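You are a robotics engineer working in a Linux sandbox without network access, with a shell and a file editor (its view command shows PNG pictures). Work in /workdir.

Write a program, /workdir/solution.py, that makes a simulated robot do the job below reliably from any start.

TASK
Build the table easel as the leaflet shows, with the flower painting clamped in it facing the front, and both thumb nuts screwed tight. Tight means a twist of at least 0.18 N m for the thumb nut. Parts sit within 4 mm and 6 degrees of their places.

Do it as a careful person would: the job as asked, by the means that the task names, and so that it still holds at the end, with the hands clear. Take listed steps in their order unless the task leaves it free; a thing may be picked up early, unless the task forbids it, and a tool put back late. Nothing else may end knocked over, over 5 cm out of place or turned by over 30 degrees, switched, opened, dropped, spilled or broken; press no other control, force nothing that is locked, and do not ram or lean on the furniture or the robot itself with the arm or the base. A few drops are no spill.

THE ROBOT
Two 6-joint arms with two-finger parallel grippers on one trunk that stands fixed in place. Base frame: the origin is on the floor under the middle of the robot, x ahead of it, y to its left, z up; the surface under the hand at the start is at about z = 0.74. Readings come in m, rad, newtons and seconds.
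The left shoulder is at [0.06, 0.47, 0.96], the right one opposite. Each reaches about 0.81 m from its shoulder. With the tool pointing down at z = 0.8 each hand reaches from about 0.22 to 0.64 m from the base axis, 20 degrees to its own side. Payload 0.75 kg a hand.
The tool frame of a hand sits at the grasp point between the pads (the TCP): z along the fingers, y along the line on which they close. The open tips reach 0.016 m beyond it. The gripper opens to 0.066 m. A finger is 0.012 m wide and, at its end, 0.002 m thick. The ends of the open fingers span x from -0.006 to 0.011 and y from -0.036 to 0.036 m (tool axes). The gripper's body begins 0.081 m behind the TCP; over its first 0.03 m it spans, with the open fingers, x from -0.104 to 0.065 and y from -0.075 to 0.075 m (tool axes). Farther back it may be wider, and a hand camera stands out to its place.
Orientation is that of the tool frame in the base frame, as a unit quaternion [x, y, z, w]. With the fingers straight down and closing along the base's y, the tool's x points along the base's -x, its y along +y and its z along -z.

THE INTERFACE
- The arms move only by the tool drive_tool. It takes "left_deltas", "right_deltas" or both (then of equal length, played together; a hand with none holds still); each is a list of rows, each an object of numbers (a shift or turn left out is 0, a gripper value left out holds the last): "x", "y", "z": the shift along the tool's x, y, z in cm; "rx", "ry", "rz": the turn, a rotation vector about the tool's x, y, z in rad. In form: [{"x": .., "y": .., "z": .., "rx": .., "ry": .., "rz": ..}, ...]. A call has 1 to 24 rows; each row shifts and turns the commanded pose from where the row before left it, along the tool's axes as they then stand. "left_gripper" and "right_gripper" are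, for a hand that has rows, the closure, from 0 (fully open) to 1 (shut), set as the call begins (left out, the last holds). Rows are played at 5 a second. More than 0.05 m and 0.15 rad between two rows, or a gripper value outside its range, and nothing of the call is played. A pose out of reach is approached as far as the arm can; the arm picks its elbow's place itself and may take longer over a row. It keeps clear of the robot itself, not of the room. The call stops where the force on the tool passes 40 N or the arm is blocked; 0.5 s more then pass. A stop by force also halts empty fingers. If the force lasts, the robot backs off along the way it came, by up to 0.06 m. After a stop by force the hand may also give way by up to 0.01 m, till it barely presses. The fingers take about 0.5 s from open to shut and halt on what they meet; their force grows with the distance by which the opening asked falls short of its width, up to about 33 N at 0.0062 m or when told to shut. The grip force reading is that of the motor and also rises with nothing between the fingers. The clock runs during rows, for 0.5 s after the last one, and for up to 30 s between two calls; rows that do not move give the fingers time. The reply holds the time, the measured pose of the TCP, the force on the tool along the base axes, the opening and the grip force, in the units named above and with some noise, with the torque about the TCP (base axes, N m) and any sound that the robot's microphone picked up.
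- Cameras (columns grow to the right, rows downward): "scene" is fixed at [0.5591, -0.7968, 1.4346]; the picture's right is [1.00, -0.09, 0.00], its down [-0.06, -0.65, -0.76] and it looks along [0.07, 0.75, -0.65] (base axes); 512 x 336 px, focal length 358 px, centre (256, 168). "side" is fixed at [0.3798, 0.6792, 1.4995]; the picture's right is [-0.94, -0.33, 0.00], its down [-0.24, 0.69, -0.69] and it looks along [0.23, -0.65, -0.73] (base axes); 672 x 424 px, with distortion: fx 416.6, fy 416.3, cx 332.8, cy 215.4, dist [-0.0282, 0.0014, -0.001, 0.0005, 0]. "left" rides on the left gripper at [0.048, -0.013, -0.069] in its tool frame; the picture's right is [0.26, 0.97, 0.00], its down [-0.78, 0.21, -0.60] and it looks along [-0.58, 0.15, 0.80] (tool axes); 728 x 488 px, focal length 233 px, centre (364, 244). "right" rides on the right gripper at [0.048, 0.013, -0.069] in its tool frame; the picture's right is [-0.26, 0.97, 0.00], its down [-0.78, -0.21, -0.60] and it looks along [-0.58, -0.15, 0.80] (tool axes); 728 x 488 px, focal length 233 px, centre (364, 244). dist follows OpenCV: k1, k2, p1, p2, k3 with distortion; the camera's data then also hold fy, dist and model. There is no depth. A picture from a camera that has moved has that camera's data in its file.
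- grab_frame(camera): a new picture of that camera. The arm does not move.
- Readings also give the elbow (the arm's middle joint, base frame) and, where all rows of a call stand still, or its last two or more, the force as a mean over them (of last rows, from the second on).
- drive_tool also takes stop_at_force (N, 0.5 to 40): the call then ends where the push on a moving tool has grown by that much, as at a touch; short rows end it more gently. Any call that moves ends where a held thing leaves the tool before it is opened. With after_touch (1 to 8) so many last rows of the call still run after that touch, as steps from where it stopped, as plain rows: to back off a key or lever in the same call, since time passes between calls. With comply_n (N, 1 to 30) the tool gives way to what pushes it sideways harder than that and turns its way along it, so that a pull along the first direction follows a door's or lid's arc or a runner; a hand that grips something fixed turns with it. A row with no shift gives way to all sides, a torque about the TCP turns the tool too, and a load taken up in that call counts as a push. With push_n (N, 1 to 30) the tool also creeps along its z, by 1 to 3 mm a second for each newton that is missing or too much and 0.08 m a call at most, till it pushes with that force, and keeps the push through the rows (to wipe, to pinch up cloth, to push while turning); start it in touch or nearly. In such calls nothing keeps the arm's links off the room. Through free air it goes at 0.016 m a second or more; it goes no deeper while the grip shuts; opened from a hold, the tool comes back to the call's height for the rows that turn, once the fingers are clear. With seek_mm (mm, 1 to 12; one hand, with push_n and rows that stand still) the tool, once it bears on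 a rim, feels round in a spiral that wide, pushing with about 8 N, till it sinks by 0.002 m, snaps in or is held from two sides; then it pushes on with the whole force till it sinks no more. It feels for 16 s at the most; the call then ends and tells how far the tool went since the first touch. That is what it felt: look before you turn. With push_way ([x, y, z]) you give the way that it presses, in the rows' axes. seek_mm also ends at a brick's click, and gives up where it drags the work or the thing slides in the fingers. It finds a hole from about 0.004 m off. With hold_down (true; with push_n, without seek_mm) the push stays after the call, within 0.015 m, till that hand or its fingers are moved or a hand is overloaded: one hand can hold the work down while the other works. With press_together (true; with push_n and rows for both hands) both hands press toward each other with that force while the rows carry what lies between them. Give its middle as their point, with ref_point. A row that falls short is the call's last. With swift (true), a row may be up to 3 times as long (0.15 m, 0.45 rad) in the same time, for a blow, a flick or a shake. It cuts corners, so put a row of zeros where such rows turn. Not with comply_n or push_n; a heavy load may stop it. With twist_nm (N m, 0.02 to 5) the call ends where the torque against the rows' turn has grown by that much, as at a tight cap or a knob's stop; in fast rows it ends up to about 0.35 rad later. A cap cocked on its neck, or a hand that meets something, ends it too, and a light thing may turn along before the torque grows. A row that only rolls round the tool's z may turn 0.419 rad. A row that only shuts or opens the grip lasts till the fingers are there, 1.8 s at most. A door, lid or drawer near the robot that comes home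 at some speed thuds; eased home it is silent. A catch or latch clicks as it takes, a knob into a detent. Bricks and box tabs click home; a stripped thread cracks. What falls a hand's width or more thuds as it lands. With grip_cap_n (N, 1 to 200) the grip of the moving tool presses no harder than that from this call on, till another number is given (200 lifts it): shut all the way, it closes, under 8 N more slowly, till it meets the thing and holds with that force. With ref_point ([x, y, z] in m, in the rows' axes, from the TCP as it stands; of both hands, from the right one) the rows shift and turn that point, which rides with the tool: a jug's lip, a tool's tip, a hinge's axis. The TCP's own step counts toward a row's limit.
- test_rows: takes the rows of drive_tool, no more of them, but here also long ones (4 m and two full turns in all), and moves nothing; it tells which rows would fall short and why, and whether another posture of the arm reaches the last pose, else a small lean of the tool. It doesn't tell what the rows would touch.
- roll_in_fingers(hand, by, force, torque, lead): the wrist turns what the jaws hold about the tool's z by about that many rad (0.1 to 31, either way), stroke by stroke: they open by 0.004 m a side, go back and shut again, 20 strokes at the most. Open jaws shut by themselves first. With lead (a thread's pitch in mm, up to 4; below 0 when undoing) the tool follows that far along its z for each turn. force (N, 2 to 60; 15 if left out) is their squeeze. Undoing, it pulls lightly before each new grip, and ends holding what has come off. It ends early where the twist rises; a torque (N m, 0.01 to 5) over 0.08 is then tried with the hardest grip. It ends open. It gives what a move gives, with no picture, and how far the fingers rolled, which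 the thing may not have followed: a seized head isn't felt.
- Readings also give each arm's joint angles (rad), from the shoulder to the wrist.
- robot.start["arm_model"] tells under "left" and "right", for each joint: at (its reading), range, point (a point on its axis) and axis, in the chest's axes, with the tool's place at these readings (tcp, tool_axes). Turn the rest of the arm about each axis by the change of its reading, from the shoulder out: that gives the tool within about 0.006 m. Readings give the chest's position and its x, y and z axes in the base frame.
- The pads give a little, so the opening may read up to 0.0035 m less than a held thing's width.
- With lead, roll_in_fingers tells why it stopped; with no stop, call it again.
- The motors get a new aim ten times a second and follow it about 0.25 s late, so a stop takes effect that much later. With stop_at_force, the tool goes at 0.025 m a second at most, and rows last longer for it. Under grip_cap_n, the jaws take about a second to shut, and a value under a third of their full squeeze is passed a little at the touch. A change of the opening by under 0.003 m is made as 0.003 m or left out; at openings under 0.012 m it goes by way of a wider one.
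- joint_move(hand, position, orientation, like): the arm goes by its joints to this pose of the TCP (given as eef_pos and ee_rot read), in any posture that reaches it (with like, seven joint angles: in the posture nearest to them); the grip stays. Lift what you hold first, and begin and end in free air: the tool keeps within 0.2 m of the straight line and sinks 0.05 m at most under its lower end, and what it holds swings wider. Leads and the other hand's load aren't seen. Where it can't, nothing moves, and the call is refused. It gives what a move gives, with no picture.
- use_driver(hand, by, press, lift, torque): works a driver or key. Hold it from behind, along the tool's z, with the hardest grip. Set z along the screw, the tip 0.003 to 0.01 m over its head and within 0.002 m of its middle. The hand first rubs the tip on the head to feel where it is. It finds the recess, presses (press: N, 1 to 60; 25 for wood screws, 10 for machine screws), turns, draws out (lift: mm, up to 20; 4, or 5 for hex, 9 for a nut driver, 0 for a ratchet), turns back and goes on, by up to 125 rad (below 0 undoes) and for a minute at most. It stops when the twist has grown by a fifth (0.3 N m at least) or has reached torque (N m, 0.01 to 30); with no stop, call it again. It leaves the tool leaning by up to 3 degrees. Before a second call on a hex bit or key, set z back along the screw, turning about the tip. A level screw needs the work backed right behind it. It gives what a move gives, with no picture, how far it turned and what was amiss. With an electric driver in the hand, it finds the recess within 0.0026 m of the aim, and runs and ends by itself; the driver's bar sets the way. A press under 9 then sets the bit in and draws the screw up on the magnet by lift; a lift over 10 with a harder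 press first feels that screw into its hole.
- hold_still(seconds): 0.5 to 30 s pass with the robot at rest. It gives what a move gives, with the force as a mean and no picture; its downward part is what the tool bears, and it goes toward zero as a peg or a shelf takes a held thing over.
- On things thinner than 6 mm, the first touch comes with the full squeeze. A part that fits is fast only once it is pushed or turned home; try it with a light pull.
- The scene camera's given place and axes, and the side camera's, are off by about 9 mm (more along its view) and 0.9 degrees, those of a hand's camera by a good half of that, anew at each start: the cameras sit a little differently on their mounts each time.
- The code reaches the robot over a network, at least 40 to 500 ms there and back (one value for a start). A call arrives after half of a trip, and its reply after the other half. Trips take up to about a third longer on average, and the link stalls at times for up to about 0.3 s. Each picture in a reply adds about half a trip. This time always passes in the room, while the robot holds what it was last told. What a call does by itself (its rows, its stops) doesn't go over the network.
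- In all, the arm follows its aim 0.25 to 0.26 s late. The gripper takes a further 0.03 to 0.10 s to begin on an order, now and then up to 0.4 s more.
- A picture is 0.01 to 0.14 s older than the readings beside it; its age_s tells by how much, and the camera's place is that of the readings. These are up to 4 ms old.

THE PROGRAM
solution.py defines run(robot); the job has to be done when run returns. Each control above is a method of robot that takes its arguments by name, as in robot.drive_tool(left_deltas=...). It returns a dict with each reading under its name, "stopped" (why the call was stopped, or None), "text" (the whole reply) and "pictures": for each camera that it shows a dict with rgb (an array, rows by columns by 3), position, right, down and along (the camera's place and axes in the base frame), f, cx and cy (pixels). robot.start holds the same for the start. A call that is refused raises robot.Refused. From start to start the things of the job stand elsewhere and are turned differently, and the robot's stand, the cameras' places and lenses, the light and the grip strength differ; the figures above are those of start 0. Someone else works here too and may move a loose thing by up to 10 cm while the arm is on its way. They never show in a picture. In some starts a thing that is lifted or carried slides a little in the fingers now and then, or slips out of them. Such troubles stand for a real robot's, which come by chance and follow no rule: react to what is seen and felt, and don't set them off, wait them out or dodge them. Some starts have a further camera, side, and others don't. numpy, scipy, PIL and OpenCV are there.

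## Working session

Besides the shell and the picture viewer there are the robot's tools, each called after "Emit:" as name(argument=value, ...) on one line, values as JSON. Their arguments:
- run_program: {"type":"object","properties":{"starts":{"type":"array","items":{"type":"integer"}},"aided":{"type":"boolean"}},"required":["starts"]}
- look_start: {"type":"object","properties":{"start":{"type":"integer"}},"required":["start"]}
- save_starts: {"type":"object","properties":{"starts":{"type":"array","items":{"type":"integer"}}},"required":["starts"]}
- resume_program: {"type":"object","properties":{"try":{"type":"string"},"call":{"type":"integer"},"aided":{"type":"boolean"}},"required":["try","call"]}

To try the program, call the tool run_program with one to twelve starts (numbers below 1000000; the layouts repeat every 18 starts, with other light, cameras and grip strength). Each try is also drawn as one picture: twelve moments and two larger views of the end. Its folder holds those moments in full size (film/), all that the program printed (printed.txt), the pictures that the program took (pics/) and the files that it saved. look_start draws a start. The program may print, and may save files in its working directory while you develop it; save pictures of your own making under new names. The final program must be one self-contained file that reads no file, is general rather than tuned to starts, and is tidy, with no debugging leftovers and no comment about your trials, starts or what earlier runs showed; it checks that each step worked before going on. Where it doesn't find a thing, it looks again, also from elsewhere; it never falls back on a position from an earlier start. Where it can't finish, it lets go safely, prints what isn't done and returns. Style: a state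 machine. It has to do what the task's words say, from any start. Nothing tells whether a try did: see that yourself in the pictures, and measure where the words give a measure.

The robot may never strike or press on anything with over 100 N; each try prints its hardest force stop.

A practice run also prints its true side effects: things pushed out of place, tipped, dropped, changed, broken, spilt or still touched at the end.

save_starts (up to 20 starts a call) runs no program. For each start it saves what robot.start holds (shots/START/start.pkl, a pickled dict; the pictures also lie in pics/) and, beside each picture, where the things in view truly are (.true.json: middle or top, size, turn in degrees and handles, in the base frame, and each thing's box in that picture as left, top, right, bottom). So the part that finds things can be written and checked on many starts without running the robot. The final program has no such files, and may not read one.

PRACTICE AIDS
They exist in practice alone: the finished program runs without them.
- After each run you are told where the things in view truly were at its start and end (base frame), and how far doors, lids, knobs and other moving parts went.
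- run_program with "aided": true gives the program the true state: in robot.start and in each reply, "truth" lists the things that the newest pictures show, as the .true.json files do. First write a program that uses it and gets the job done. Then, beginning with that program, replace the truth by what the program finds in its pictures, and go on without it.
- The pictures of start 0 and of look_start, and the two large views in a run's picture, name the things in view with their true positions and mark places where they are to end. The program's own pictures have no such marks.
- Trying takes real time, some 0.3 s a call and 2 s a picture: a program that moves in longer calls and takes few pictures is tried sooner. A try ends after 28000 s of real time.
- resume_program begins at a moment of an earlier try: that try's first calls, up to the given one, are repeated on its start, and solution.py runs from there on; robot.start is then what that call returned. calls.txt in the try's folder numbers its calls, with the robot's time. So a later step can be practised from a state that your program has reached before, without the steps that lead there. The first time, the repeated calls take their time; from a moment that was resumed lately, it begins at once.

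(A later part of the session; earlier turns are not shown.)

```bash
cd /workdir && cat src/d_vision.py src/f_parts.py
```

```text
# ---------------------------------------------------------------- pictures

TABLE_Z = 0.74
MIX = np.array([[1 / 3, 1 / 3, 1 / 3], [0.9, 0, -0.9], [0.6, -1.2, 0.6]], np.float32)
UNITS = np.array([MM] * 3 + [DEG] * 3)


def camera_pose(picture):
    axes = np.column_stack([picture['right'], picture['down'], picture['along']])
    return pose(picture['position'], Rotation.from_matrix(axes).as_matrix())


class View:
    """A picture with its camera's pose T (x right, y down, z along) and what rides in front of that camera."""

    def __init__(self, picture, T, gain):
        self.rgb, self.T, self.gain = picture['rgb'], T, gain
        self.f, self.centre = picture['f'], np.array([picture['cx'] - 0.5, picture['cy'] - 0.5])
        self.size = np.array(self.rgb.shape[1::-1])
        self.riders, self.others = [], []

    def colours(self):
        return self.rgb.astype(np.float32) * self.gain.astype(np.float32)

    @cached_property
    def image(self):
        return cv2.transform(self.colours(), MIX)

    def grippers(self):
        return [Body(b.name, b.shape, self.T @ b.T) for b in self.riders] + self.others

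    def project(self, points):
        c = apply(inv(self.T), points)
        return c[..., :2] / np.maximum(c[..., 2:], 1e-4) * self.f + self.centre, c[..., 2]

    def rays(self, pixels):
        return unit(np.c_[(pixels - self.centre) / self.f, np.ones(len(pixels))]) @ self.T[:3, :3].T

    def inside(self, pixels, margin=3):
        return np.all((pixels > margin) & (pixels < self.size - 1 - margin), axis=-1)


def sample(image, pixels):
    p = pixels.astype(np.float32)
    return cv2.remap(image, p[..., 0], p[..., 1], cv2.INTER_LINEAR, borderMode=cv2.BORDER_REPLICATE)


def cast(bodies, origin, rays):
    """Cast rays at bodies and the table: distance, expected colour, material, number of the body."""
    down = rays[:, 2] < -1e-3
    far = np.where(down, (TABLE_Z - 4 * MM - origin[2]) / np.where(down, rays[:, 2], -1), np.inf)
    material, up = np.where(far < 0.6, TABLE, UNKNOWN), np.ones(len(rays))
    which = np.full(len(rays), -1)
    for number, body in enumerate(bodies):
        t, n, m = body.shape.cast(apply(inv(body.T), origin), rays @ body.T[:3, :3])
        hit = t < far
        far[hit], material[hit], up[hit], which[hit] = t[hit], m[hit], n[hit] @ body.T[2, :3], number
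    shade = np.interp(up, [-1, 0, 1], [0.35, 0.6, 1.0])
    return far, (COLOURS[material] * shade[:, None]) @ MIX.T, material, which


class Outline:
    """Points on the edges of one body that should show in a view, with the change of colour across them."""

    def __init__(self, view, body, world, spacing=3.0, most=200, clear=1.6):
        shape, eye, bodies = body.shape, view.T[:3, 3], world + view.grippers()
        places = apply(body.T, shape.points)
        pixel, depth = view.project(places)
        along = view.project(apply(body.T, shape.points + shape.steps))[0] - pixel
        facing = np.einsum('nij,nj->ni', shape.normals, apply(inv(body.T), eye) - shape.points) > 0
        keep = (depth > 0.02) & view.inside(pixel) & np.where(shape.smooth, facing.sum(1) == 1, facing.any(1))
        run = np.cumsum(np.linalg.norm(along, axis=1) * keep)
        i = np.flatnonzero(keep & (np.diff(np.floor(run / max(spacing, run[-1] / (4 * most))), prepend=0) > 0))
        i = i[cast(bodies, eye, view.rays(pixel[i]))[0] > np.linalg.norm(places[i] - eye, axis=1) - 0.7 * MM]
        normal = unit(along[i]) @ np.array([[0, 1], [-1, 0]])
        beside = pixel[i] + np.array([-clear, -0.15, 0.15, clear])[:, None, None] * normal
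        _, colour, material, _ = cast(bodies, eye, view.rays(beside.reshape(-1, 2)))
        colour, material = colour.reshape(4, -1, 3), material.reshape(4, -1)
        change = colour[2] - colour[1]
        stray = np.linalg.norm(colour[0] - colour[1], axis=1) + np.linalg.norm(colour[3] - colour[2], axis=1)
        size = np.linalg.norm(change, axis=1)
        grey = np.isin(material[1:3], (TABLE, UNKNOWN, STEEL))
        change[grey.any(0) & np.isin(material[1:3], (WOOD, RED)).any(0), 0] *= 0.3
        good = np.flatnonzero((size > 22) & (stray < 0.7 * size) & ~grey.all(0))
        good = good[np.unique(np.linspace(0, len(good) - 1, min(most, len(good))).astype(int))]
        self.view, self.body, self.points = view, body, shape.points[i[good]]
        self.normal, self.change = normal[good], change[good]

    def __len__(self):
        return len(self.points)

    def match(self, reach):
        """Look up to reach pixels across each edge for it; sets target and strength."""
        pixel = self.view.project(apply(self.body.T, self.points))[0]
        offsets = np.arange(-np.ceil(reach) - 2, np.ceil(reach) + 2.1, 0.5)
        along = self.normal @ np.array([[0, 1], [-1, 0]])
        line = pixel[:, None] + offsets[:, None] * self.normal[:, None]
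        profile = sum(sample(self.view.image, line + k * along[:, None]) for k in (-1, 0, 1)) / 3
        slope = (profile[:, 4:] - profile[:, :-4] + profile[:, 3:-1] - profile[:, 1:-3]) / 1.5
        offsets = offsets[2:-2]
        size = np.linalg.norm(self.change, axis=1)
        response = np.einsum('nkc,nc->nk', slope, self.change / size[:, None])
        peak = (response[:, 1:-1] >= response[:, :-2]) & (response[:, 1:-1] > response[:, 2:])
        fair = response[:, 1:-1] > 0.45 * np.linalg.norm(slope[:, 1:-1], axis=2)
        worth = np.minimum(response[:, 1:-1], 0.7 * size[:, None]) * np.exp(-0.7 * (offsets[1:-1] / reach) ** 2)
        worth = worth * (peak & fair)
        k, rows = worth.argmax(1) + 1, np.arange(len(pixel))
        a, b, c = (response[rows, k + d] for d in (-1, 0, 1))
        offset = offsets[k] + 0.25 * np.clip((a - c) / np.minimum(a - 2 * b + c, -1e-6), -1, 1)
        self.target = pixel + offset[:, None] * self.normal
        self.strength = np.clip(b / 25, 0.3, 1) * ((worth.max(1) > 0) & (b > np.maximum(6, 0.1 * size)))

    def misfit(self):
        """Distances from the targets in pixels, the points, and the distances' slopes by the points' places."""
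        places = apply(self.body.T, self.points)
        c = apply(inv(self.view.T), places)
        z = np.maximum(c[:, 2:], 1e-3)
        r = np.sum((c[:, :2] / z * self.view.f + self.view.centre - self.target) * self.normal, axis=1)
        g = np.c_[self.normal, -np.sum(self.normal * c[:, :2], axis=1) / z[:, 0]] * self.view.f / z
        return r, places, g @ self.view.T[:3, :3].T


class Slack:
    """Bodies or views that may move as one, by about sigma (mm, degrees) along and about the axes of a frame.

    The anchor is where the first of them is expected; without one, that is where it stands.
    """

    def __init__(self, members, sigma, frame=None, anchor=None):
        self.members, self.sigma = members, np.repeat(sigma, 6 // len(sigma)) * UNITS
        frame = members[0].T if frame is None else frame
        self.frame = frame if anchor is None else anchor @ inv(members[0].T) @ frame
        self.x = gap(inv(self.frame) @ frame, np.eye(4))

    def now(self):
        return self.frame @ pose(self.x[:3], rot(self.x[3:]))

    def move(self, x):
        before, self.x = inv(self.now()), x
        step = self.now() @ before
        for member in self.members:
            member.T = tidy(step @ member.T)

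    def slopes(self, places, gradients):
        axes = self.frame[:3, :3]
        return np.c_[gradients @ axes, np.cross(places - apply(self.frame, self.x[:3]), gradients) @ axes]


def fit(views, bodies, slacks, world, reaches=(7, 5, 3, 2)):
    """Use the slack till the bodies' edges lie on the pictures' edges. Gives each body's (share found, points)."""
    prior = np.concatenate([s.sigma for s in slacks]) ** -2.0
    for reach in reaches:
        outlines = [o for o in (Outline(v, b, world) for v in views for b in bodies) if len(o) > 2]
        for o in outlines:
            o.match(reach)
        for _ in range(4):
            x = np.concatenate([s.x for s in slacks])
            H, g = np.diag(prior), prior * x
            for o in outlines:
                r, places, gradients = o.misfit()
                sides = [(o.body in s.members) - (o.view in s.members) for s in slacks]
                J = np.hstack([side * s.slopes(places, gradients) if side else np.zeros((len(r), 6))
                               for side, s in zip(sides, slacks)])
                weighted = J.T * (o.strength / (1 + (r / (0.25 * reach)) ** 2))
                H, g = H + weighted @ J, g + weighted @ r
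            for s, new in zip(slacks, (x - np.linalg.solve(H, g)).reshape(-1, 6)):
                s.move(new)
    spread = np.linalg.inv(H)
    for k, s in enumerate(slacks):
        s.spread = spread[6 * k:6 * k + 6, 6 * k:6 * k + 6]
    hits = {b: np.concatenate([[]] + [(np.abs(o.misfit()[0]) < 1) & (o.strength > 0) for o in outlines if o.body is b])
            for b in bodies}
    return {b: (h.sum() / (len(h) + 3), len(h)) for b, h in hits.items()}


def hunt(views, slack, world, blurs=(4.0, 2.5, 1.5), tries=1500):
    """A wide random search within the slack for the place where the edges show best."""
    dice, spread = np.random.default_rng(0), 1.0
    for blur in blurs:
        outlines = [o for o in (Outline(v, b, world, 5.0, 50) for v in views for b in slack.members) if len(o) > 2]
        xs = slack.x + dice.normal(size=(tries, 6)) * slack.sigma * spread * np.linspace(0, 1.3, tries)[:, None] ** 0.4
        turns, score = Rotation.from_rotvec(xs[:, 3:]).as_matrix(), np.zeros(tries)
        for o in outlines:
            local = apply(inv(slack.now()) @ o.body.T, o.points)
            pixels = o.view.project(apply(slack.frame, local @ turns.transpose(0, 2, 1) + xs[:, None, :3]))[0]
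            image, step = cv2.GaussianBlur(o.view.image, (0, 0), blur), o.normal * blur
            response = np.sum((sample(image, pixels + step) - sample(image, pixels - step)) * o.change, axis=2)
            score += np.clip(response / (0.45 * np.sum(o.change ** 2, axis=1)), -0.3, 1).sum(1)
        count = sum(map(len, outlines))
        slack.move(xs[np.argmax(score / (count + 1) - 0.004 * np.sum((xs / slack.sigma) ** 2, axis=1))])
        spread *= 0.4
    return score.max() / (count + 5)


# ---------------------------------------------------------------- the kit (mm; x to the back, y to the left, z up)

SPAN = 60  # from the easel's middle to each upright


def slotted(x, half_length, z, hole, middle=0):
    """A bar along y with a rectangular hole for each upright."""
    near, far = max(x[0], middle - hole[0]), middle + hole[0]
    inner, outer = SPAN - hole[1], SPAN + hole[1]
    sides = [box(part, (-half_length, half_length), z) for part in ((x[0], near), (far, x[1])) if part[0] < part[1]]
    return sides + [box((near, far), y, z) for y in ((-half_length, -outer), (-inner, inner), (outer, half_length))]


BASE = Shape([box((-75, 65), (-100, 100), (0, 21))] + slotted((-20, 20), 100, (21, 51), (7.15, 11.15)))
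UPRIGHT = Shape([stack([(0, 5.2, 9.2), (3, 7, 11), (225.3, 7, 11), (232, 3.6, 7.5)]),
                 rod([(232, 2.8), (253.5, 2.8), (255, 1.6)], STEEL),
                 rod([(-7.02, 2.9), (7.02, 2.9)], HOLE, (0, 67), axis=0)])
PIN = Shape([rod([(0, 1.5), (2.5, 2.6), (18, 2.6)], STEEL), rod([(18, 6.5), (32.4, 6.5), (34, 5.3)], RED)], 0.5 * MM)
LEDGE = Shape(slotted((-33, 18), 105, (0, 14), (7.45, 11.45)) + slotted((-6, 18), 105, (14, 26), (7.45, 11.45))
              + [box((-33, -24.5), (-105, 105), (14, 26))])
PAINTING = Shape([box((-7.5, 7.5), (-85, 85), (0, 120), WHITE)])
CLAMP = Shape(slotted((-33, 18), 83, (6, 18), (7.4, 11.4)) + slotted((-5.8, 18), 83, (0, 6), (7.4, 11.4))
              + [box((-33, -28.2), (-83, 83), (0, 6))])
RAIL = Shape([box((-11, 11), (-83, 83), (0, 14))]
             + [rod([(-0.02, 3.3), (14.02, 3.3)], HOLE, (0, s * SPAN)) for s in (-1, 1)])
NUT = Shape([rod([(0, 12.7), (1.5, 14.3), (14.3, 14.3), (17, 11.7)], KNOB, sides=32)], 0.5 * MM)
UPRIGHT_BOARD = Shape([box((-100, 100), (-140, 140), (0, 8), BOARD), box((-85, -45), (25, 135), (8, 28))]
                      + [box((-15, 95), (y - 5, y + 5), (8, 16)) for y in (-70, 90)])
RAIL_BOARD = Shape([box((-122, 122), (-115, 115), (0, 8), BOARD)]
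                   + [box((x - 4, x + 4), (y - 8, y + 8), (8, 26)) for x in (92.5, 117.5) for y in (-60, 60)])
IN_HOLDER = pose(np.array([105, 0, 8]) * MM)  # the painting on the rail board

PLAY = {UPRIGHT: (0.2, 0.2, 0.2, 0.3, 0.3, 0.5), PIN: (0.5, 0.5, 1, 1.5, 1.5, 0.5), LEDGE: (0.3, 0.3, 0.7, 0.5, 1.5, 0.3),
        PAINTING: (1, 2, 0.7, 0.5, 1, 0.5), CLAMP: (0.25, 0.25, 1, 0.5, 1.5, 0.3), RAIL: (0.25, 0.25, 0.3, 0.3, 1, 0.3),
        NUT: (0.5, 0.5, 0.7, 1, 1, 0.5)}  # of each built part in its place, in mm and degrees
FLAT, ON_FRONT, ON_SIDE, OVERTURNED = np.eye(4), turn(Y, np.pi / 2), turn(X, np.pi / 2), turn(Y, np.pi)


def spins(count):
    return [turn(Z, 2 * np.pi * k / count) for k in range(count)]


def grips(points, closing, width, middle=0, axis=1):
    """Places for the fingers; one is the poorer the farther it lies from the middle of the part's long axis."""
    return [(point, closing, width, abs(point[axis] - middle) / 60) for point in points]


class Fit:
    """How a part goes home, in mm.

    Short of home by way it is clear of everything, at mouth it must be within gate of its line, and once it is depth
    farther in it is guided. The hand's aim may lead it by push. It cannot be pushed farther than to seat,
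    and may be let go once it is near that.
    """

    def __init__(self, way, mouth, depth, gate, push, seat=0, near=2.5):
        self.way, self.mouth, self.depth, self.gate, self.push = np.array([way, mouth, depth, gate, push]) * MM
        self.seat, self.near = seat * MM, near * MM


class Part(Body):
    """A thing of the job: what it looks like, how it can lie, where it can be held and which turns leave it alike.

    Once built it sits on a side of the easel, still out from home, and twisted by one of those turns.
    A loose part may be sure (just seen from nearby), lodged (stuck on its way home) or lost (last is where it was).
    """

    def __init__(self, name, shape, material, rests, grips=(), alike=spins(1), fit=None):
        super().__init__(name, shape)
        self.material, self.rests, self.grips, self.alike = material, rests, grips, np.array(alike)
        self.leans = (0,) if len(alike) > 2 else (0, -4, 4, -8, 8, -12, 12, -16, 16)
        self.halves = 1 if shape in (RAIL, PAINTING) else 2
        self.fit, self.built, self.side, self.out, self.twist = fit, False, 0, 0.0, np.eye(4)
        self.play = PLAY.get(shape)
        self.sure, self.lodged, self.last, self.origin, self.hunches, self.seen = False, False, None, None, [], -np.inf

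    def lose(self):
        self.last = self.last if self.T is None else self.middle()
        self.T, self.built, self.sure, self.lodged = None, False, False, False

    def radius(self):
        return norm(self.shape.high - self.shape.low) / 2


class World:
    def __init__(self):
        self.base = Part('base', BASE, WOOD, [FLAT], grips([(0, y, 38) for y in (-84, -35, 0, 35, 84)], X, 40))
        self.boards = [Part('upright board', UPRIGHT_BOARD, BOARD, [FLAT]),
                       Part('rail board', RAIL_BOARD, BOARD, [FLAT])]
        holds = [hold for closing, width in ((Y, 22), (X, 14))
                 for hold in grips([(0, 0, z) for z in (110, 130, 150, 170)], closing, width, 120, 2)]
        self.uprights = [Part('upright', UPRIGHT, WOOD, [ON_FRONT, ON_SIDE], holds, spins(2), Fit(43.5, 43.5, 5, 1.2, 12))
                         for _ in range(2)]
        self.pins = [Part('stop pin', PIN, RED, [ON_FRONT, FLAT, OVERTURNED], grips([(0, 0, 27)], Y, 13), spins(36),
                          Fit(18, 18, 3, 1.0, 3, near=8)) for _ in range(2)]
        holds = grips([(-7.5, y, 14) for y in (-92, -84, 0, 84, 92)], X, 51)
        self.ledge = Part('ledge', LEDGE, WOOD, [FLAT], holds, fit=Fit(181.5, 158.5, 8, 2.5, 8))
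        holds = grips([(0, y, 105) for y in (0, 25, -25, 38, -38, 80, -80)], X, 15)
        self.painting = Part('painting', PAINTING, WHITE, [FLAT], holds, fit=Fit(12, 12, 4, 2.0, 5))
        holds = grips([(-7.5, y, 11) for y in range(-75, 76, 15)], X, 51)
        self.clamp = Part('clamp', CLAMP, WOOD, [FLAT], holds, fit=Fit(53.5, 30.5, 8, 2.5, 8))
        holds = grips([(0, y, 10) for y in range(-75, 76, 15)], X, 22)
        self.rail = Part('head rail', RAIL, WOOD, [FLAT], holds, spins(2), Fit(23, 23, 4, 1.3, 6))
        self.nuts = [Part('thumb nut', NUT, KNOB, [FLAT, OVERTURNED, ON_FRONT], grips([(0, 0, 11)], Y, 28.4), spins(36),
                          Fit(9, 9, 1, 1.0, 3, seat=6.2)) for _ in range(2)]
        self.parts = [self.base, self.painting, self.boards[0], self.ledge, self.clamp, *self.uprights, self.rail,
                      self.boards[1], *self.pins, *self.nuts]
        self.home = None  # the base's pose at the start

    def worktop(self):
        """Corners of the part of the table that the kit takes up."""
        return np.vstack([apply(self.home, BASE.corners)] + [b.corners() for b in self.boards if b.T is not None])

    def easel(self):
        return [self.base] + [p for p in self.parts if p.built]

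    def rebuild(self):
        """Put the built parts where the base's pose says."""
        for part in sorted(self.easel()[1:], key=lambda p: p not in self.uprights):
            part.T = None if self.base.T is None else self.place(part, part.side, part.out) @ part.twist

    def easel_slacks(self, doubt, unsure=None):
        """The easel may shift on the table, its frame may lean in the sockets, and each part has play in its place."""
        base, easel, lean = self.base, self.easel(), np.eye(4)
        flat = pose([*base.T[:2, 3], TABLE_Z], about(2, heading(base.T[:3, 0])))
        slacks = [Slack(easel, (2 * doubt, 2 * doubt, 1.5, 0.3, 0.3, doubt), anchor=flat)]
        if self.ledge.built:
            frame = self.between_uprights(20)
            lean = frame @ inv(base.T @ pose(Z * 27.5 * MM))
            slacks.append(Slack(easel[1:], (0.2, 0.2, 0.2, 0.6, 0.6, 0.5), frame, inv(lean) @ easel[1].T))
        for part in easel[1:]:
            play = (1.5, 1.5, 5, 2, 2, 2) if part is unsure else part.play
            if part in self.uprights and self.clamp.built:
                play = (0.1, 0.1, 0.2, 0.05, 0.15, 0.5)
            home = self.place(part, part.side, part.out) @ part.twist
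            slacks.append(Slack([part], play, part.T @ inv(part.twist), lean @ home if part in self.uprights else home))
        return slacks

    def known(self):
        return [p for p in self.parts if p.T is not None]

    def overlaps(self, part):
        """Whether the part's middle lies within another thing."""
        return any(p.shape.distance(apply(inv(p.T), [part.middle()]))[0] < -1 * MM
                   for p in self.known() if p is not part)

    def room(self, part, T):
        """The least distance from a part at pose T to the loose things."""
        return min((min(p.shape.distance(apply(inv(p.T) @ T, part.shape.hull)).min(),
                        part.shape.distance(apply(inv(T) @ p.T, p.shape.hull)).min())
                    for p in self.known() if p is not part and not p.built), default=1.0)

    def floor(self, points, but):
        """The height of what lies under some points."""
        above = points.mean(0) + 10 * Z
        below = [p for p in self.known() if p is not but and p.T[2, 3] < TABLE_Z + 0.04]
        return max(TABLE_Z, above[2] - cast(below, above, unit(points - above))[0].min())

    def lay(self, part, xy, R):
        """Set a part's pose to rest, turned by R, with its middle over xy."""
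        part.T = pose(R=R)
        part.T = shifted(part.T, np.r_[xy, 0] - part.middle())
        long = np.linalg.svd(part.shape.corners - part.shape.corners.mean(0))[2][0]
        line = part.middle() + np.linspace(-0.4, 0.4, 41)[:, None] * (R @ long) * np.ptp(part.shape.corners @ long)
        floor = TABLE_Z if part is self.base or part in self.boards else self.floor(line, part)
        part.T = shifted(part.T, Z * (floor - part.corners()[:, 2].min()))

    def between_uprights(self, height):
        """The frame midway between the uprights, so many mm above their feet."""
        a, b = sorted((apply(u.T, Z * height * MM) for u in self.uprights), key=lambda p: p @ self.base.T[:3, 1])
        y = unit(b - a)
        x = unit(np.cross(y, sum(u.T[:3, 2] for u in self.uprights)))
        return pose((a + b) / 2, np.column_stack([x, y, np.cross(x, y)]))

    def upright_at(self, side):
        """The pose of the built upright on one side (1 left, -1 right), with its x to the back."""
        T = max((u.T for u in self.uprights if u.built), key=lambda T: side * T[:3, 3] @ self.base.T[:3, 1])
        return T @ turn(Z, np.pi * (T[:3, 0] @ self.base.T[:3, 0] < 0))

    def place(self, part, side, out=0.0):
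        """A part's pose when it is still out (in m) short of home on its way in."""
        if part in self.uprights:
            return self.base.T @ pose(np.array([0, side * SPAN, 7.5]) * MM + Z * out)
        if part in self.pins:
            return self.upright_at(side) @ pose(np.array([11, 0, 67]) * MM - X * out, about(1, -np.pi / 2))
        if part in self.nuts:
            return self.upright_at(side) @ pose(Z * (246 * MM + out))
        if part is self.painting:
            high = out / MM  # it comes from the front, and its foot slides down the uprights into the channel
            back, tilt = 0.5 * ramp(high, 3, 9) - 2 * max(high - 19, 0) - 14.4, 0.7 + 1.8 * ramp(high, 0, 8)
            return self.between_uprights(87.5 + high) @ pose(X * back * MM, about(1, -tilt * DEG))
        return self.between_uprights({self.ledge: 73.5, self.clamp: 201.5, self.rail: 232}[part] + out / MM)
```

```bash
cd /workdir && cat src/e_arm.py src/j_hands.py
```

```text
# ---------------------------------------------------------------- the arms

class Trouble(Exception):
    """A step did not work; the text says what was seen."""


def finger_shape(side):
    tip = [(x, y, 15.95) for x in (-1.23, 8.54) for y in (-0.08, 1.8)]
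    wedge = tip + [(-17.8, 4.5, -30), (-17.8, 14, -30), (17.7, 3.6, -30), (17.7, 21.9, -30)]
    root = [(x, y, z) for z, xs, ys in ((-22, (-15, 17), (2.5, 21)), (-36, (-21, 31), (3, 27)),
                                        (-58, (-27, 37), (3, 29)), (-76, (-20, 28), (0, 28))) for x in xs for y in ys]
    return Shape([Solid(np.array(wedge) * [1, side, 1], BLACK), Solid(np.array(root) * [1, side, 1], BLACK, False)])


def balls(*groups):
    """Rows of (x, y, z, radius) in metres from groups of (xs, ys, zs, radius) in mm."""
    return np.array([(x, y, z, r) for xs, ys, zs, r in groups for x in xs for y in ys for z in zs]) * MM


FINGERS = {side: finger_shape(side) for side in (-1, 1)}
HOUSING = Shape([Solid([(a, b, c) for a in x for b in y for c in z], BLACK, False) for x, y, z in (
    ((-20, 27), (-75, 75), (-100, -76)), ((-36, 25), (-30, 30), (-230, -100)), ((-106, -20), (-22, 22), (-130, -88)),
    ((27, 65), (-26, 26), (-88, -70)))])
FINGER_BALLS = balls(((-0.5, 3.7, 8), (1.2,), (14.6,), 1.4), ((-2, 3.5, 8.5), (2.8,), (9,), 2.3),
                     ((-3.5, 3, 8.5), (4.7,), (1,), 3.4), ((-6, 2, 9), (7,), (-8,), 4.8),
                     ((-8, 1, 10), (9.5,), (-19,), 6.4), ((-11, 2, 15), (13,), (-31,), 9),
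                     ((-13, 5, 23), (15,), (-46,), 12), ((-13, 5, 22), (15,), (-64,), 13))
HOUSING_BALLS = balls(((-7, 14), (-62, -37, -12, 12, 37, 62), (-88,), 15), ((-8,), (-15, 15), (-117,), 28),
                      ((-86, -60), (-6, 6), (-109,), 24), ((36, 54), (-15, 15), (-79,), 13),
                      ((0,), (0,), (-160, -200), 42))
FURNITURE = [Body('the robot', Shape([box((-300, 205), (-650, 650), (0, 840))]), np.eye(4))]
JERK = np.array([0.07, 0.09, 0.11, 0.13, 0.12, 0.14]) * DEG
SUBSETS = [np.flatnonzero([n >> j & 1 for j in range(6)]) for n in range(1, 64)]
FULL_OPENING, NO_CAP = 66 * MM, 200
WAIST_STIFFNESS = 60  # N m per rad


class Lead:
    """How far the aim must lead the joints so that they move, learnt on the way by a Kalman filter.

    The state is the skew between the commanded and the read frame, the sag under weight, the play, and a local rest.
    """

    SKEW, SAG, PLAY, LOCAL = slice(0, 6), slice(6, 12), slice(12, 18), slice(18, 24)

    def __init__(self, chain, q):
        self.chain = chain
        play = np.array([0.26, 0.64, 0.38, 0.14, 0.13, 0.28])
        self.x = np.r_[np.zeros(6), 0, 1.3, 1.2, 5, 3, 0, play, np.zeros(6)] * DEG
        self.doubt = np.diag(np.r_[np.zeros(6), 0, 0.3, 0.5, 1.5, 2, 0, 0.04 + 0.1 * play, np.zeros(6)] * DEG) ** 2
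        self.restart(q)
        self.learn(q, np.zeros(6), -self.joints(q, 0), np.full(6, True), 0.6 * self.x[self.PLAY])

    def restart(self, q):
        """The aim has been set anew to about where the tool is."""
        self.centre, self.x[self.SKEW] = pose(self.chain.tool(q)[:3, 3]), 0
        self.doubt[self.SKEW] = self.doubt[:, self.SKEW] = 0
        self.doubt[self.SKEW, self.SKEW] = np.diag(np.repeat([7, 1], 3) * UNITS) ** 2

    def levers(self, q):
        elbow, wrist, _ = self.chain.joints(q)
        middles = (wrist + self.chain.tool(q)[:3, 3]) / 2, (elbow + wrist) / 2, (self.chain.shoulder + elbow) / 2
        masses = [1, 1, 1, 1, 1, 1], [0, 0.7, 0.7, 0, 0, 0], [0, 0.8, 0, 0, 0, 0]
        return sum(self.chain.jacobian(q, middle)[2] * mass for middle, mass in zip(middles, masses))

    def joints(self, q, way):
        return self.levers(q) * self.x[self.SAG] + way * self.x[self.PLAY] + self.x[self.LOCAL]

    def aim(self, q, way):
        return nudged(self.centre, self.x[self.SKEW]) @ inv(self.centre) @ self.chain.tool(q + self.joints(q, way))

    def age(self, travel):
        keep = np.ones(24)
        keep[self.LOCAL] = np.exp(-travel / 0.6)
        noise = np.r_[np.repeat([0.1, 0.01], 3) * UNITS, np.zeros(12),
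                      np.sqrt(0.04 ** 2 + 0.15 ** 2 * (1 - keep[self.LOCAL] ** 2)) * DEG]
        self.x, self.doubt = self.x * keep, self.doubt * np.outer(keep, keep) + np.diag(noise ** 2)

    def learn(self, q, way, short, which, noise=JERK):
        """Some joints, on their way, stopped short of q."""
        H = np.c_[np.linalg.inv(self.chain.jacobian(q, self.centre[:3, 3])), np.diag(self.levers(q)), np.diag(way),
                  np.eye(6)][which]
        gain = self.doubt @ H.T @ np.linalg.inv(H @ self.doubt @ H.T + np.diag(1.3 * noise[which]) ** 2)
        self.x, self.doubt = self.x + gain @ short[which], self.doubt - gain @ H @ self.doubt


class Arm:
    """One arm in true joint angles q: the readings plus the offsets that calibration finds."""

    def __init__(self, side, robot, world):
        start = robot.start
        self.side, self.robot, self.world, self.other = side, robot, world, None
        self.chain = Chain(start['arm_model'][side], np.array(start['chest position']))
        self.offset, self.gain = np.zeros(6), np.ones(3)
        self.given_mount = self.mount = inv(self.read_pose(start)) @ camera_pose(start['pictures'][side])
        self.lens = View(start['pictures'][side], np.eye(4), self.gain)
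        self.held = self.grip = self.span = None
        out, sight = (unit([1, -k * np.sign(self.chain.shoulder[1]), 0]) for k in (0.25, 1.6))
        parked = pose(self.chain.shoulder + 0.33 * out + 0.08 * Z, np.column_stack([-sight, np.cross(sight, -Z), -Z]))
        self.rest = self.chain.solve(parked)[0]  # hand down and high, with its camera toward the easel
        self.claim = []  # joint angles that this arm is about to pass through
        self.read(start)
        self.aim, self.asked = self.read_pose(start), self.opening
        self.lead = Lead(self.chain, self.reading)

    def read_pose(self, reply):
        return pose(reply[self.side + '_eef_pos'], Rotation.from_quat(reply[self.side + '_ee_rot']).as_matrix())

    def read(self, reply):
        self.reading = self.chain.solve(self.read_pose(reply))[0]
        self.time, self.opening = reply['time_s'], reply[self.side + '_opening']
        self.force, self.torque = (np.array(reply[self.side + k]) for k in ('_wrist_force', '_wrist_torque'))
        if self.held:
            self.held.T = self.T @ self.grip

    @property
    def q(self):
        return self.reading + self.offset

    @property
    def T(self):
        return self.chain.tool(self.q)

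    def hold(self, body):
        self.span = self.span if body is self.held else self.opening
        self.held, self.grip = body, body and inv(self.T) @ body.T

    def gripper(self, T):
        fingers = [Body('finger', FINGERS[s], T @ pose(s * Y * self.opening / 2)) for s in (-1, 1)]
        return fingers + [Body('housing', HOUSING, T)]

    def view(self):
        view = View(self.robot.grab_frame(camera=self.side)['pictures'][self.side], self.T @ self.mount, self.gain)
        view.riders, view.others = self.gripper(inv(self.mount))[:2], self.other.gripper(self.other.T)
        view.reading, view.arm = self.reading, self
        return view

    # ---- moving

    def send(self, aims, **options):
        """Play poses as rows. Says whether all were played."""
        rows = []
        for T in aims:
            step = inv(self.aim) @ T
            shift, spin = step[:3, 3], rotvec(step[:3, :3])
            count = int(max(norm(shift) / 0.048, norm(spin) / 0.145)) + 1
            for k in range(count):
                row = np.r_[100 * shift @ rot(spin * k / count), spin] / count
                rows.append(dict(zip(('x', 'y', 'z', 'rx', 'ry', 'rz'), map(float, row))))
            self.aim = T
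        options[self.side + '_gripper'] = float(np.clip(1 - self.asked / FULL_OPENING, 0, 1))
        for k in range(0, len(rows), 24):
            reply = self.robot.drive_tool(**{self.side + '_deltas': rows[k:k + 24]}, **options)
            self.read(reply)
            self.other.read(reply)
            self.halt = reply['stopped'] or next((key for key in reply if 'out of reach' in key), None)
            if self.halt:
                self.aim = self.read_pose(reply)
                self.lead.restart(self.reading)
            if self.held and self.opening < 0.6 * self.span:
                raise Trouble(f'the {self.held.name} has left the fingers')
            if self.halt:
                return False
        return True

    def follow(self, path, free=True, ease=True, wait=0, **options):
        """After some rows' wait, go through joint angles, a row each, and end with the aim eased back into the play."""
        path = np.vstack([self.q, path]) - self.offset
        steps = np.diff(path, axis=0)
        ways = np.where(np.abs(steps) > 1e-5, np.sign(steps), 0)
        self.lead.age(np.abs(steps).sum(0).max())
        aims = [self.lead.aim(q, way) for q, way in zip(path[1:], ways)]
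        aims += aims[-1:] * min(len(aims), 2) + [self.lead.aim(path[-1], ways[-1] / 2)] * ease
        if not self.send([self.aim] * wait + aims, **options):
            return False
        short, last = path[-1] - self.reading, steps[-2:].sum(0)
        steady = (ways[-1] != 0) & ((last * ways[-1] > 0.3 * DEG) | (len(steps) == 1))
        stuck = (short * ways[-1] > 0.7 * np.abs(last)) * ways[-1] * 0.1 * DEG
        self.lesson = path[-1], ways[-1], np.clip(short + stuck, -1.5 * DEG, 1.5 * DEG), steady
        if free:
            self.lead.learn(*self.lesson)
        return True

    def straight(self, A, B, step=10 * MM, pivot=None):
        """Joint angles along the straight way from pose A to pose B, or None where some are out of reach."""
        frame = pose(A[:3, 3] if pivot is None else pivot)
        d = gap(B @ inv(A) @ frame, frame)
        count = int(max(norm(d[:3]) / step, norm(d[3:]) * 0.15 / step)) + 1
        path, margin = self.chain.solve(np.array([nudged(frame, d * k / count) @ inv(frame) @ A
                                                  for k in range(count + 1)]))
        fair = margin[1:].min() > min(margin[0], 0) - 0.06 and np.abs(np.diff(path, axis=0)).max() < 1.0
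        return path[1:] if fair else None

    def slide(self, goal, step=10 * MM, free=True, pivot=None, **options):
        path = self.straight(self.T, goal, step, pivot)
        if path is None:
            raise Trouble(f'the {self.side} arm cannot reach along a straight way')
        return self.follow(path, free, **options)

    def settle(self, goal, within=(1.0, 1.0), frame=None, tries=6, free=True):
        """Bring the tool to goal, judged at a frame that rides on it, moving only the joints that help."""
        frame = goal if frame is None else frame
        weigh = np.kron(np.eye(2), frame[:3, :3].T) / (np.repeat(within, 6 // len(within)) * UNITS)[:, None]
        for left in range(tries, -1, -1):
            now = self.T @ inv(goal) @ frame
            error = weigh @ gap(frame, now)
            if norm(error) < 1 or not left:
                return norm(error) < 1
            J, best = weigh @ self.chain.jacobian(self.q, now[:3, 3]), (np.inf, None)
            for joints in SUBSETS:
                A, step = J[:, joints], np.zeros(6)
                step[joints] = np.linalg.solve(A.T @ A + np.eye(len(joints)) * 30, A.T @ error)
                cost = norm(error - J @ step) ** 2 + 0.5 * np.sum((A * JERK[joints]) ** 2)
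                if cost < best[0] and np.abs(step[joints]).min() > 0.03 * DEG:
                    best = cost, step
            if best[1] is None or not self.follow([self.q + best[1]], free):
                return False

    def bearing(self, q, force):
        """Joint angles q with the lead that the waist, much the softest joint, needs to bear its share of a force."""
        torque = self.chain.jacobian(q, self.chain.tool(q)[:3, 3])[:3, 0] @ force
        return q + np.eye(6)[0] * torque / WAIST_STIFFNESS

    def set_jaws(self, opening, rows=3, **options):
        self.asked = opening
        return self.send([self.aim] * rows, **options)

    # ---- keeping clear

    def bulk(self, Q, opening=None, load=True):
        """Balls that fill the hand, the forearm and the load at joint angles Q: centres, radii."""
        half = (self.opening if opening is None else opening) / 2
        parts = [HOUSING_BALLS] + [(FINGER_BALLS + [0, half, 0, 0]) * [1, s, 1, 1] for s in (-1, 1)]
        if self.held and load:
            points = apply(self.grip, self.held.shape.hull)
            parts.append(np.c_[points, np.full(len(points), 1 * MM)])
        parts, T = np.vstack(parts), self.chain.tool(Q)
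        elbow, wrist, _ = self.chain.joints(Q)
        forearm = wrist[:, None] + np.linspace(0.15, 1, 7)[:, None] * (elbow - wrist)[:, None]
        hand = parts[:, :3] @ T[:, :3, :3].transpose(0, 2, 1) + T[:, None, :3, 3]
        return np.concatenate([hand, forearm], axis=1), np.r_[parts[:, 3], np.full(7, 38 * MM)]

    def sweep(self):
        """The load at the places that it is about to pass."""
        return [Body('load', self.held.shape, self.chain.tool(q) @ self.grip) for q in self.claim if self.held]

    def clearance(self, Q, opening=None, ignore=(), load=True, other=True, enough=30 * MM):
        """For each row of joint angles the least distance to anything known, up to enough."""
        centres, radii = self.bulk(np.atleast_2d(Q), opening, load)
        radii = np.broadcast_to(radii, centres.shape[:2])
        least = np.minimum(centres[..., 2] - radii - TABLE_Z, enough)
        for body in self.world.known() + FURNITURE + self.other.sweep():
            if body is not self.held and body not in ignore:
                local = apply(inv(body.T), centres)
                near = np.maximum(body.shape.low - local, local - body.shape.high).max(-1) - radii < least
                least[near] = np.minimum(least[near], body.shape.distance(local[near]) - radii[near])
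        if other:
            theirs, sizes = self.other.bulk(np.array([self.other.q, *self.other.claim]), load=False)
            theirs, sizes = np.vstack(theirs[:, sizes > 4 * MM]), np.tile(sizes[sizes > 4 * MM], len(theirs))
            near = np.maximum(theirs.min(0) - centres, centres - theirs.max(0)).max(-1) < 0.13
            apart = (cdist(centres[near], theirs) - sizes).min(1) - radii[near]
            least[near] = np.minimum(least[near], apart - 10 * MM)
        return least.min(1)

    def between(self, a, b, step):
        """Joint angles from a to b (b included), so close that nothing on the hand moves over step at a time."""
        count = int(norm((b - a) * [0.6, 0.6, 0.45, 0.25, 0.28, 0.14]) / step) + 1
        return a + np.linspace(0, 1, count + 1)[1:, None] * (b - a)

    def detour(self, q, target, attempt, dice):
        """Joint angles to try from q: at first up and back with the hand's bearing kept, later freer and freer."""
        if attempt > 12 and dice.random() < 0.5:
            high = np.r_[target[0], -0.3, 1.4, target[3:]] + dice.normal(size=6) * [0.3, 0.2, 0.2, 0.6, 0.4, 0.6]
            return np.clip(q + (high - q) * dice.random(6) ** 0.5 * (dice.random(6) < 0.6), self.chain.low, self.chain.high)
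        T = self.chain.tool(q)
        inward = unit((self.chain.shoulder - T[:3, 3]) * [1, 1, 0])
        weights = dice.random(3) ** 2 if attempt > 3 else np.array([1, 0.3 * (attempt // 2), 0.3])
        shift = (0.04 + 0.14 * dice.random()) * unit(weights @ [Z, -T[:3, 2], inward])
        new, margin = self.chain.solve(nudged(T, np.r_[shift, dice.normal(size=3) * min(0.004 * attempt, 0.4)]))
        return new if margin > 0 else q

    def route(self, goal, room=18 * MM, attempts=160):
        """Corners of a way in joint angles that keeps room from everything but near its ends, or None."""
        start, dice = self.q, np.random.default_rng(attempts)
        ends = np.array([start, goal])
        tight, places = np.minimum(self.clearance(ends) - 1 * MM, room), self.chain.tool(ends)

        def fair(Q):
            away = cdist(self.chain.tool(Q)[:, :3, 3], places[:, :3, 3])
            return self.clearance(Q, enough=room) >= np.minimum((tight + 0.15 * away).min(1), room) - 1e-6

        def free(a, b):
            return fair(self.between(a, b, 12 * MM)).all()

        if free(start, goal):
            return [goal]
        trees = [[[start]], [[goal]]]
        for attempt in range(attempts):
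            mine, theirs = trees[attempt % 2], trees[1 - attempt % 2]
            way = mine[0 if attempt < 12 else int(len(mine) * dice.random() ** 0.7)]
            Q = self.between(way[-1], self.detour(way[-1], theirs[0][0], attempt, dice), 12 * MM)
            Q = Q[np.cumprod(fair(Q)) > 0]
            if len(Q) > 2:
                mine.append(way + [Q[-1]])
                for rest in sorted(theirs, key=lambda w: norm(w[-1] - Q[-1]))[:3]:
                    if free(Q[-1], rest[-1]):
                        corners = (mine[-1] + rest[::-1])[::1 if attempt % 2 == 0 else -1]
                        for k in range(len(corners) - 2, 0, -1):
                            if free(corners[k - 1], corners[k + 1]):
                                del corners[k]
                        return corners[1:]
        return None

    def travel(self, goal, corners=None):
        """Go to joint angles by a free way, easing in and out at its corners."""
        corners = corners or self.route(goal) or self.route(goal, 12 * MM, 500) or self.route(goal, 7 * MM, 1000)
        if corners is None:
            raise Trouble(f'the {self.side} arm finds no free way')
        path = []
        for a, b in zip([self.q] + corners, corners):
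            count = len(self.between(a, b, (22 if self.held else 32) * MM)) + 2
            speed = np.minimum(np.minimum(np.arange(count) + 1, count - np.arange(count)), 3)
            path.extend(a + (np.cumsum(speed) / speed.sum())[:, None] * (b - a))
        if not self.follow(path):
            raise Trouble(f'the {self.side} arm was stopped on its way: {self.halt}')


# ---------------------------------------------------------------- taking and placing

class Hands(Eyes):
    """Grasps parts and brings them home, with the other hand's camera as a second eye."""

    def reach(self, arm, part, grasp, doubt):
        """Bring the open hand round a part, looking on the way."""
        out = way_out(arm, part.T @ grasp.T, gape(grasp))[0]
        arm.set_jaws(gape(grasp))
        arm.travel(arm.chain.solve(shifted(part.T @ grasp.T, out))[0])
        for share, sigma in ((0.5, (3, 3, 1.2, 1, 1, doubt)), (0.0, (1.5, 1.5, 0.8, 0.7, 0.7, 1))):
            before = part.middle()  # dev
            view = arm.view()
            match = confirm(part, view, self.world, sigma)
            log('reach', part.name, round(match, 2), (part.middle() - before) / MM, gap(shifted(part.T @ grasp.T, out * (1 if share else 0.5)), arm.T) / UNITS)  # dev
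            snap('reach', [view], self.world, 2, at=part.T @ grasp.T @ [*PADS, 1], half=150)  # dev
            if match < 0.4:
                raise Trouble(f'the {part.name} is no longer where it was')
            goal = shifted(part.T @ grasp.T, out * share)
            arm.slide(goal, 6 * MM)
            arm.settle(goal, (1.5, 1.5) if share else (1.2, 0.8, 1.0, 1.5, 1.5, 1.5))
        log('at grasp', gap(goal, arm.T) / UNITS)  # dev

    def shut(self, arm, part, grasp, **options):
        arm.set_jaws(0, 6, **options)
        log('shut', arm.opening / MM, self.robot.last[arm.side + '_grip_force'])  # dev
        if not -5 * MM < arm.opening - grasp.width < (4 + abs(grasp.lean) / 2) * MM:
            raise Trouble(f'the fingers shut to {arm.opening / MM:.0f} mm on the {part.name}')
        arm.hold(part)

    def in_fingers(self, arm, doubt=1.0):
        """The slack of a held part: the fingers centre it between them, but it may slide and swing there."""
        pads, part = arm.T @ pose(PADS), arm.held
        spot = apply(inv(part.T), pads[:3, 3])
        if len(part.alike) > 2:
            across, middle = unit(part.T[:3, :3].T @ pads[:3, 1] * [1, 1, 0]), np.zeros(3)
        else:
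            across, middle = self.grasp.seated[:3, 1], apply(self.grasp.seated, PADS)
        centred = pose(spot + across * ((middle - spot) @ across), part.T[:3, :3].T @ pads[:3, :3])
        centred[:3, :3] = rot(np.cross(centred[:3, 1], across)) @ centred[:3, :3]
        return Slack([part], (doubt, 0.3, doubt, 1.2, 2 * doubt, 1.0), pads, pads @ inv(centred))

    def find_in_fingers(self, arm, views):
        """Fit the held part where it was, and where a wide search puts it; keep the clearly better of the two."""
        part, known, results = arm.held, self.world.known(), []
        margin = 0.04 if len(views) > 1 and not self.side else 0.12
        for doubt in (1, 4):
            if doubt > 1:
                hunt(views, self.in_fingers(arm, doubt), known)
            share, points = fit(views, [part], [self.in_fingers(arm, 1)] + jitter(views, 1), known)[part]
            results.append((share - margin * (doubt > 1), part.T))
            if share > 1 - 2 * margin:
                break
        before = arm.grip  # dev
        share, part.T = max(results, key=lambda r: r[0])
        arm.hold(part)
        log('hold', [round(float(r[0]), 2) for r in results], points, mm(pose(-PADS) @ arm.grip @ inv(before) @ pose(PADS)))  # dev
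        return share

    def let_go(self, arm, part, extra=8 * MM):
        arm.hold(None)
        arm.set_jaws(min(arm.opening + extra, FULL_OPENING), grip_cap_n=NO_CAP)
        out = way_out(arm, arm.T, arm.opening, [part])[0]
        arm.slide(shifted(arm.T, Z * 30 * MM if out is None else out), 5 * MM)

    def watch(self, arm, views, doubt=1.0, unsure=None):
        """Fit the easel and the held part in pictures, this hand's first. Gives the share of each one's edges found."""
        part, world = arm.held, self.world
        slacks = world.easel_slacks(doubt, unsure) + [Slack([v], (2, 0.4)) for v in views[1:]]
        slacks += [self.in_fingers(arm, doubt)] if part else []
        shares = fit(views, world.easel() + [part] * bool(part), slacks, world.known(), (7, 5, 3, 2, 2))
        if part:
            wanted = 0.45 * (len(part.alike) <= 2) if doubt <= 1 else 0.6 if self.side else 0.9
            if shares[part][0] < wanted:
                self.find_in_fingers(arm, views)
        arm.hold(part)
        return shares

    def locate(self, part, views):
        """Fit a built part with little trust in its place. Gives how well it matches, and its error in mm and degrees."""
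        share, points = self.watch(views[0].arm, views, 1.0, part)[part]
        error = gap(inv(self.world.place(part, part.side, part.out)) @ part.T @ inv(part.twist), np.eye(4))
        error[2] += part.out
        match = share * min(1, 0.3 + filled(part, views, self.world))
        log('locate', part.name, part.side, match, points, error / UNITS)  # dev
        return match, error / UNITS * [1, 1, 1, 1, 1, len(part.alike) <= 2]

    def second_eye(self, arm, point, axis):
        """Take the other hand's camera to see a point from across this hand's line of sight."""
        other = arm.other
        sight = unit((arm.T @ arm.mount)[:3, 3] - point)
        home = unit((other.chain.shoulder - point) * [1, 1, 0])
        across = unit(np.cross(axis, sight))
        across *= np.sign(across @ home)
        toward = unit(across + 0.7 * home + 0.5 * axis + 0.25 * Z)
        points = point + 4 * MM * np.array([[0, 0, 0], across, -across, axis, 3 * axis])
        return any(self.look(other, points, distance, toward, spread, but=[arm.held], floor=TABLE_Z + 0.07)
                   for distance, spread in ((0.13, 0.6), (0.18, 0.7), (0.26, 0.8)))
```

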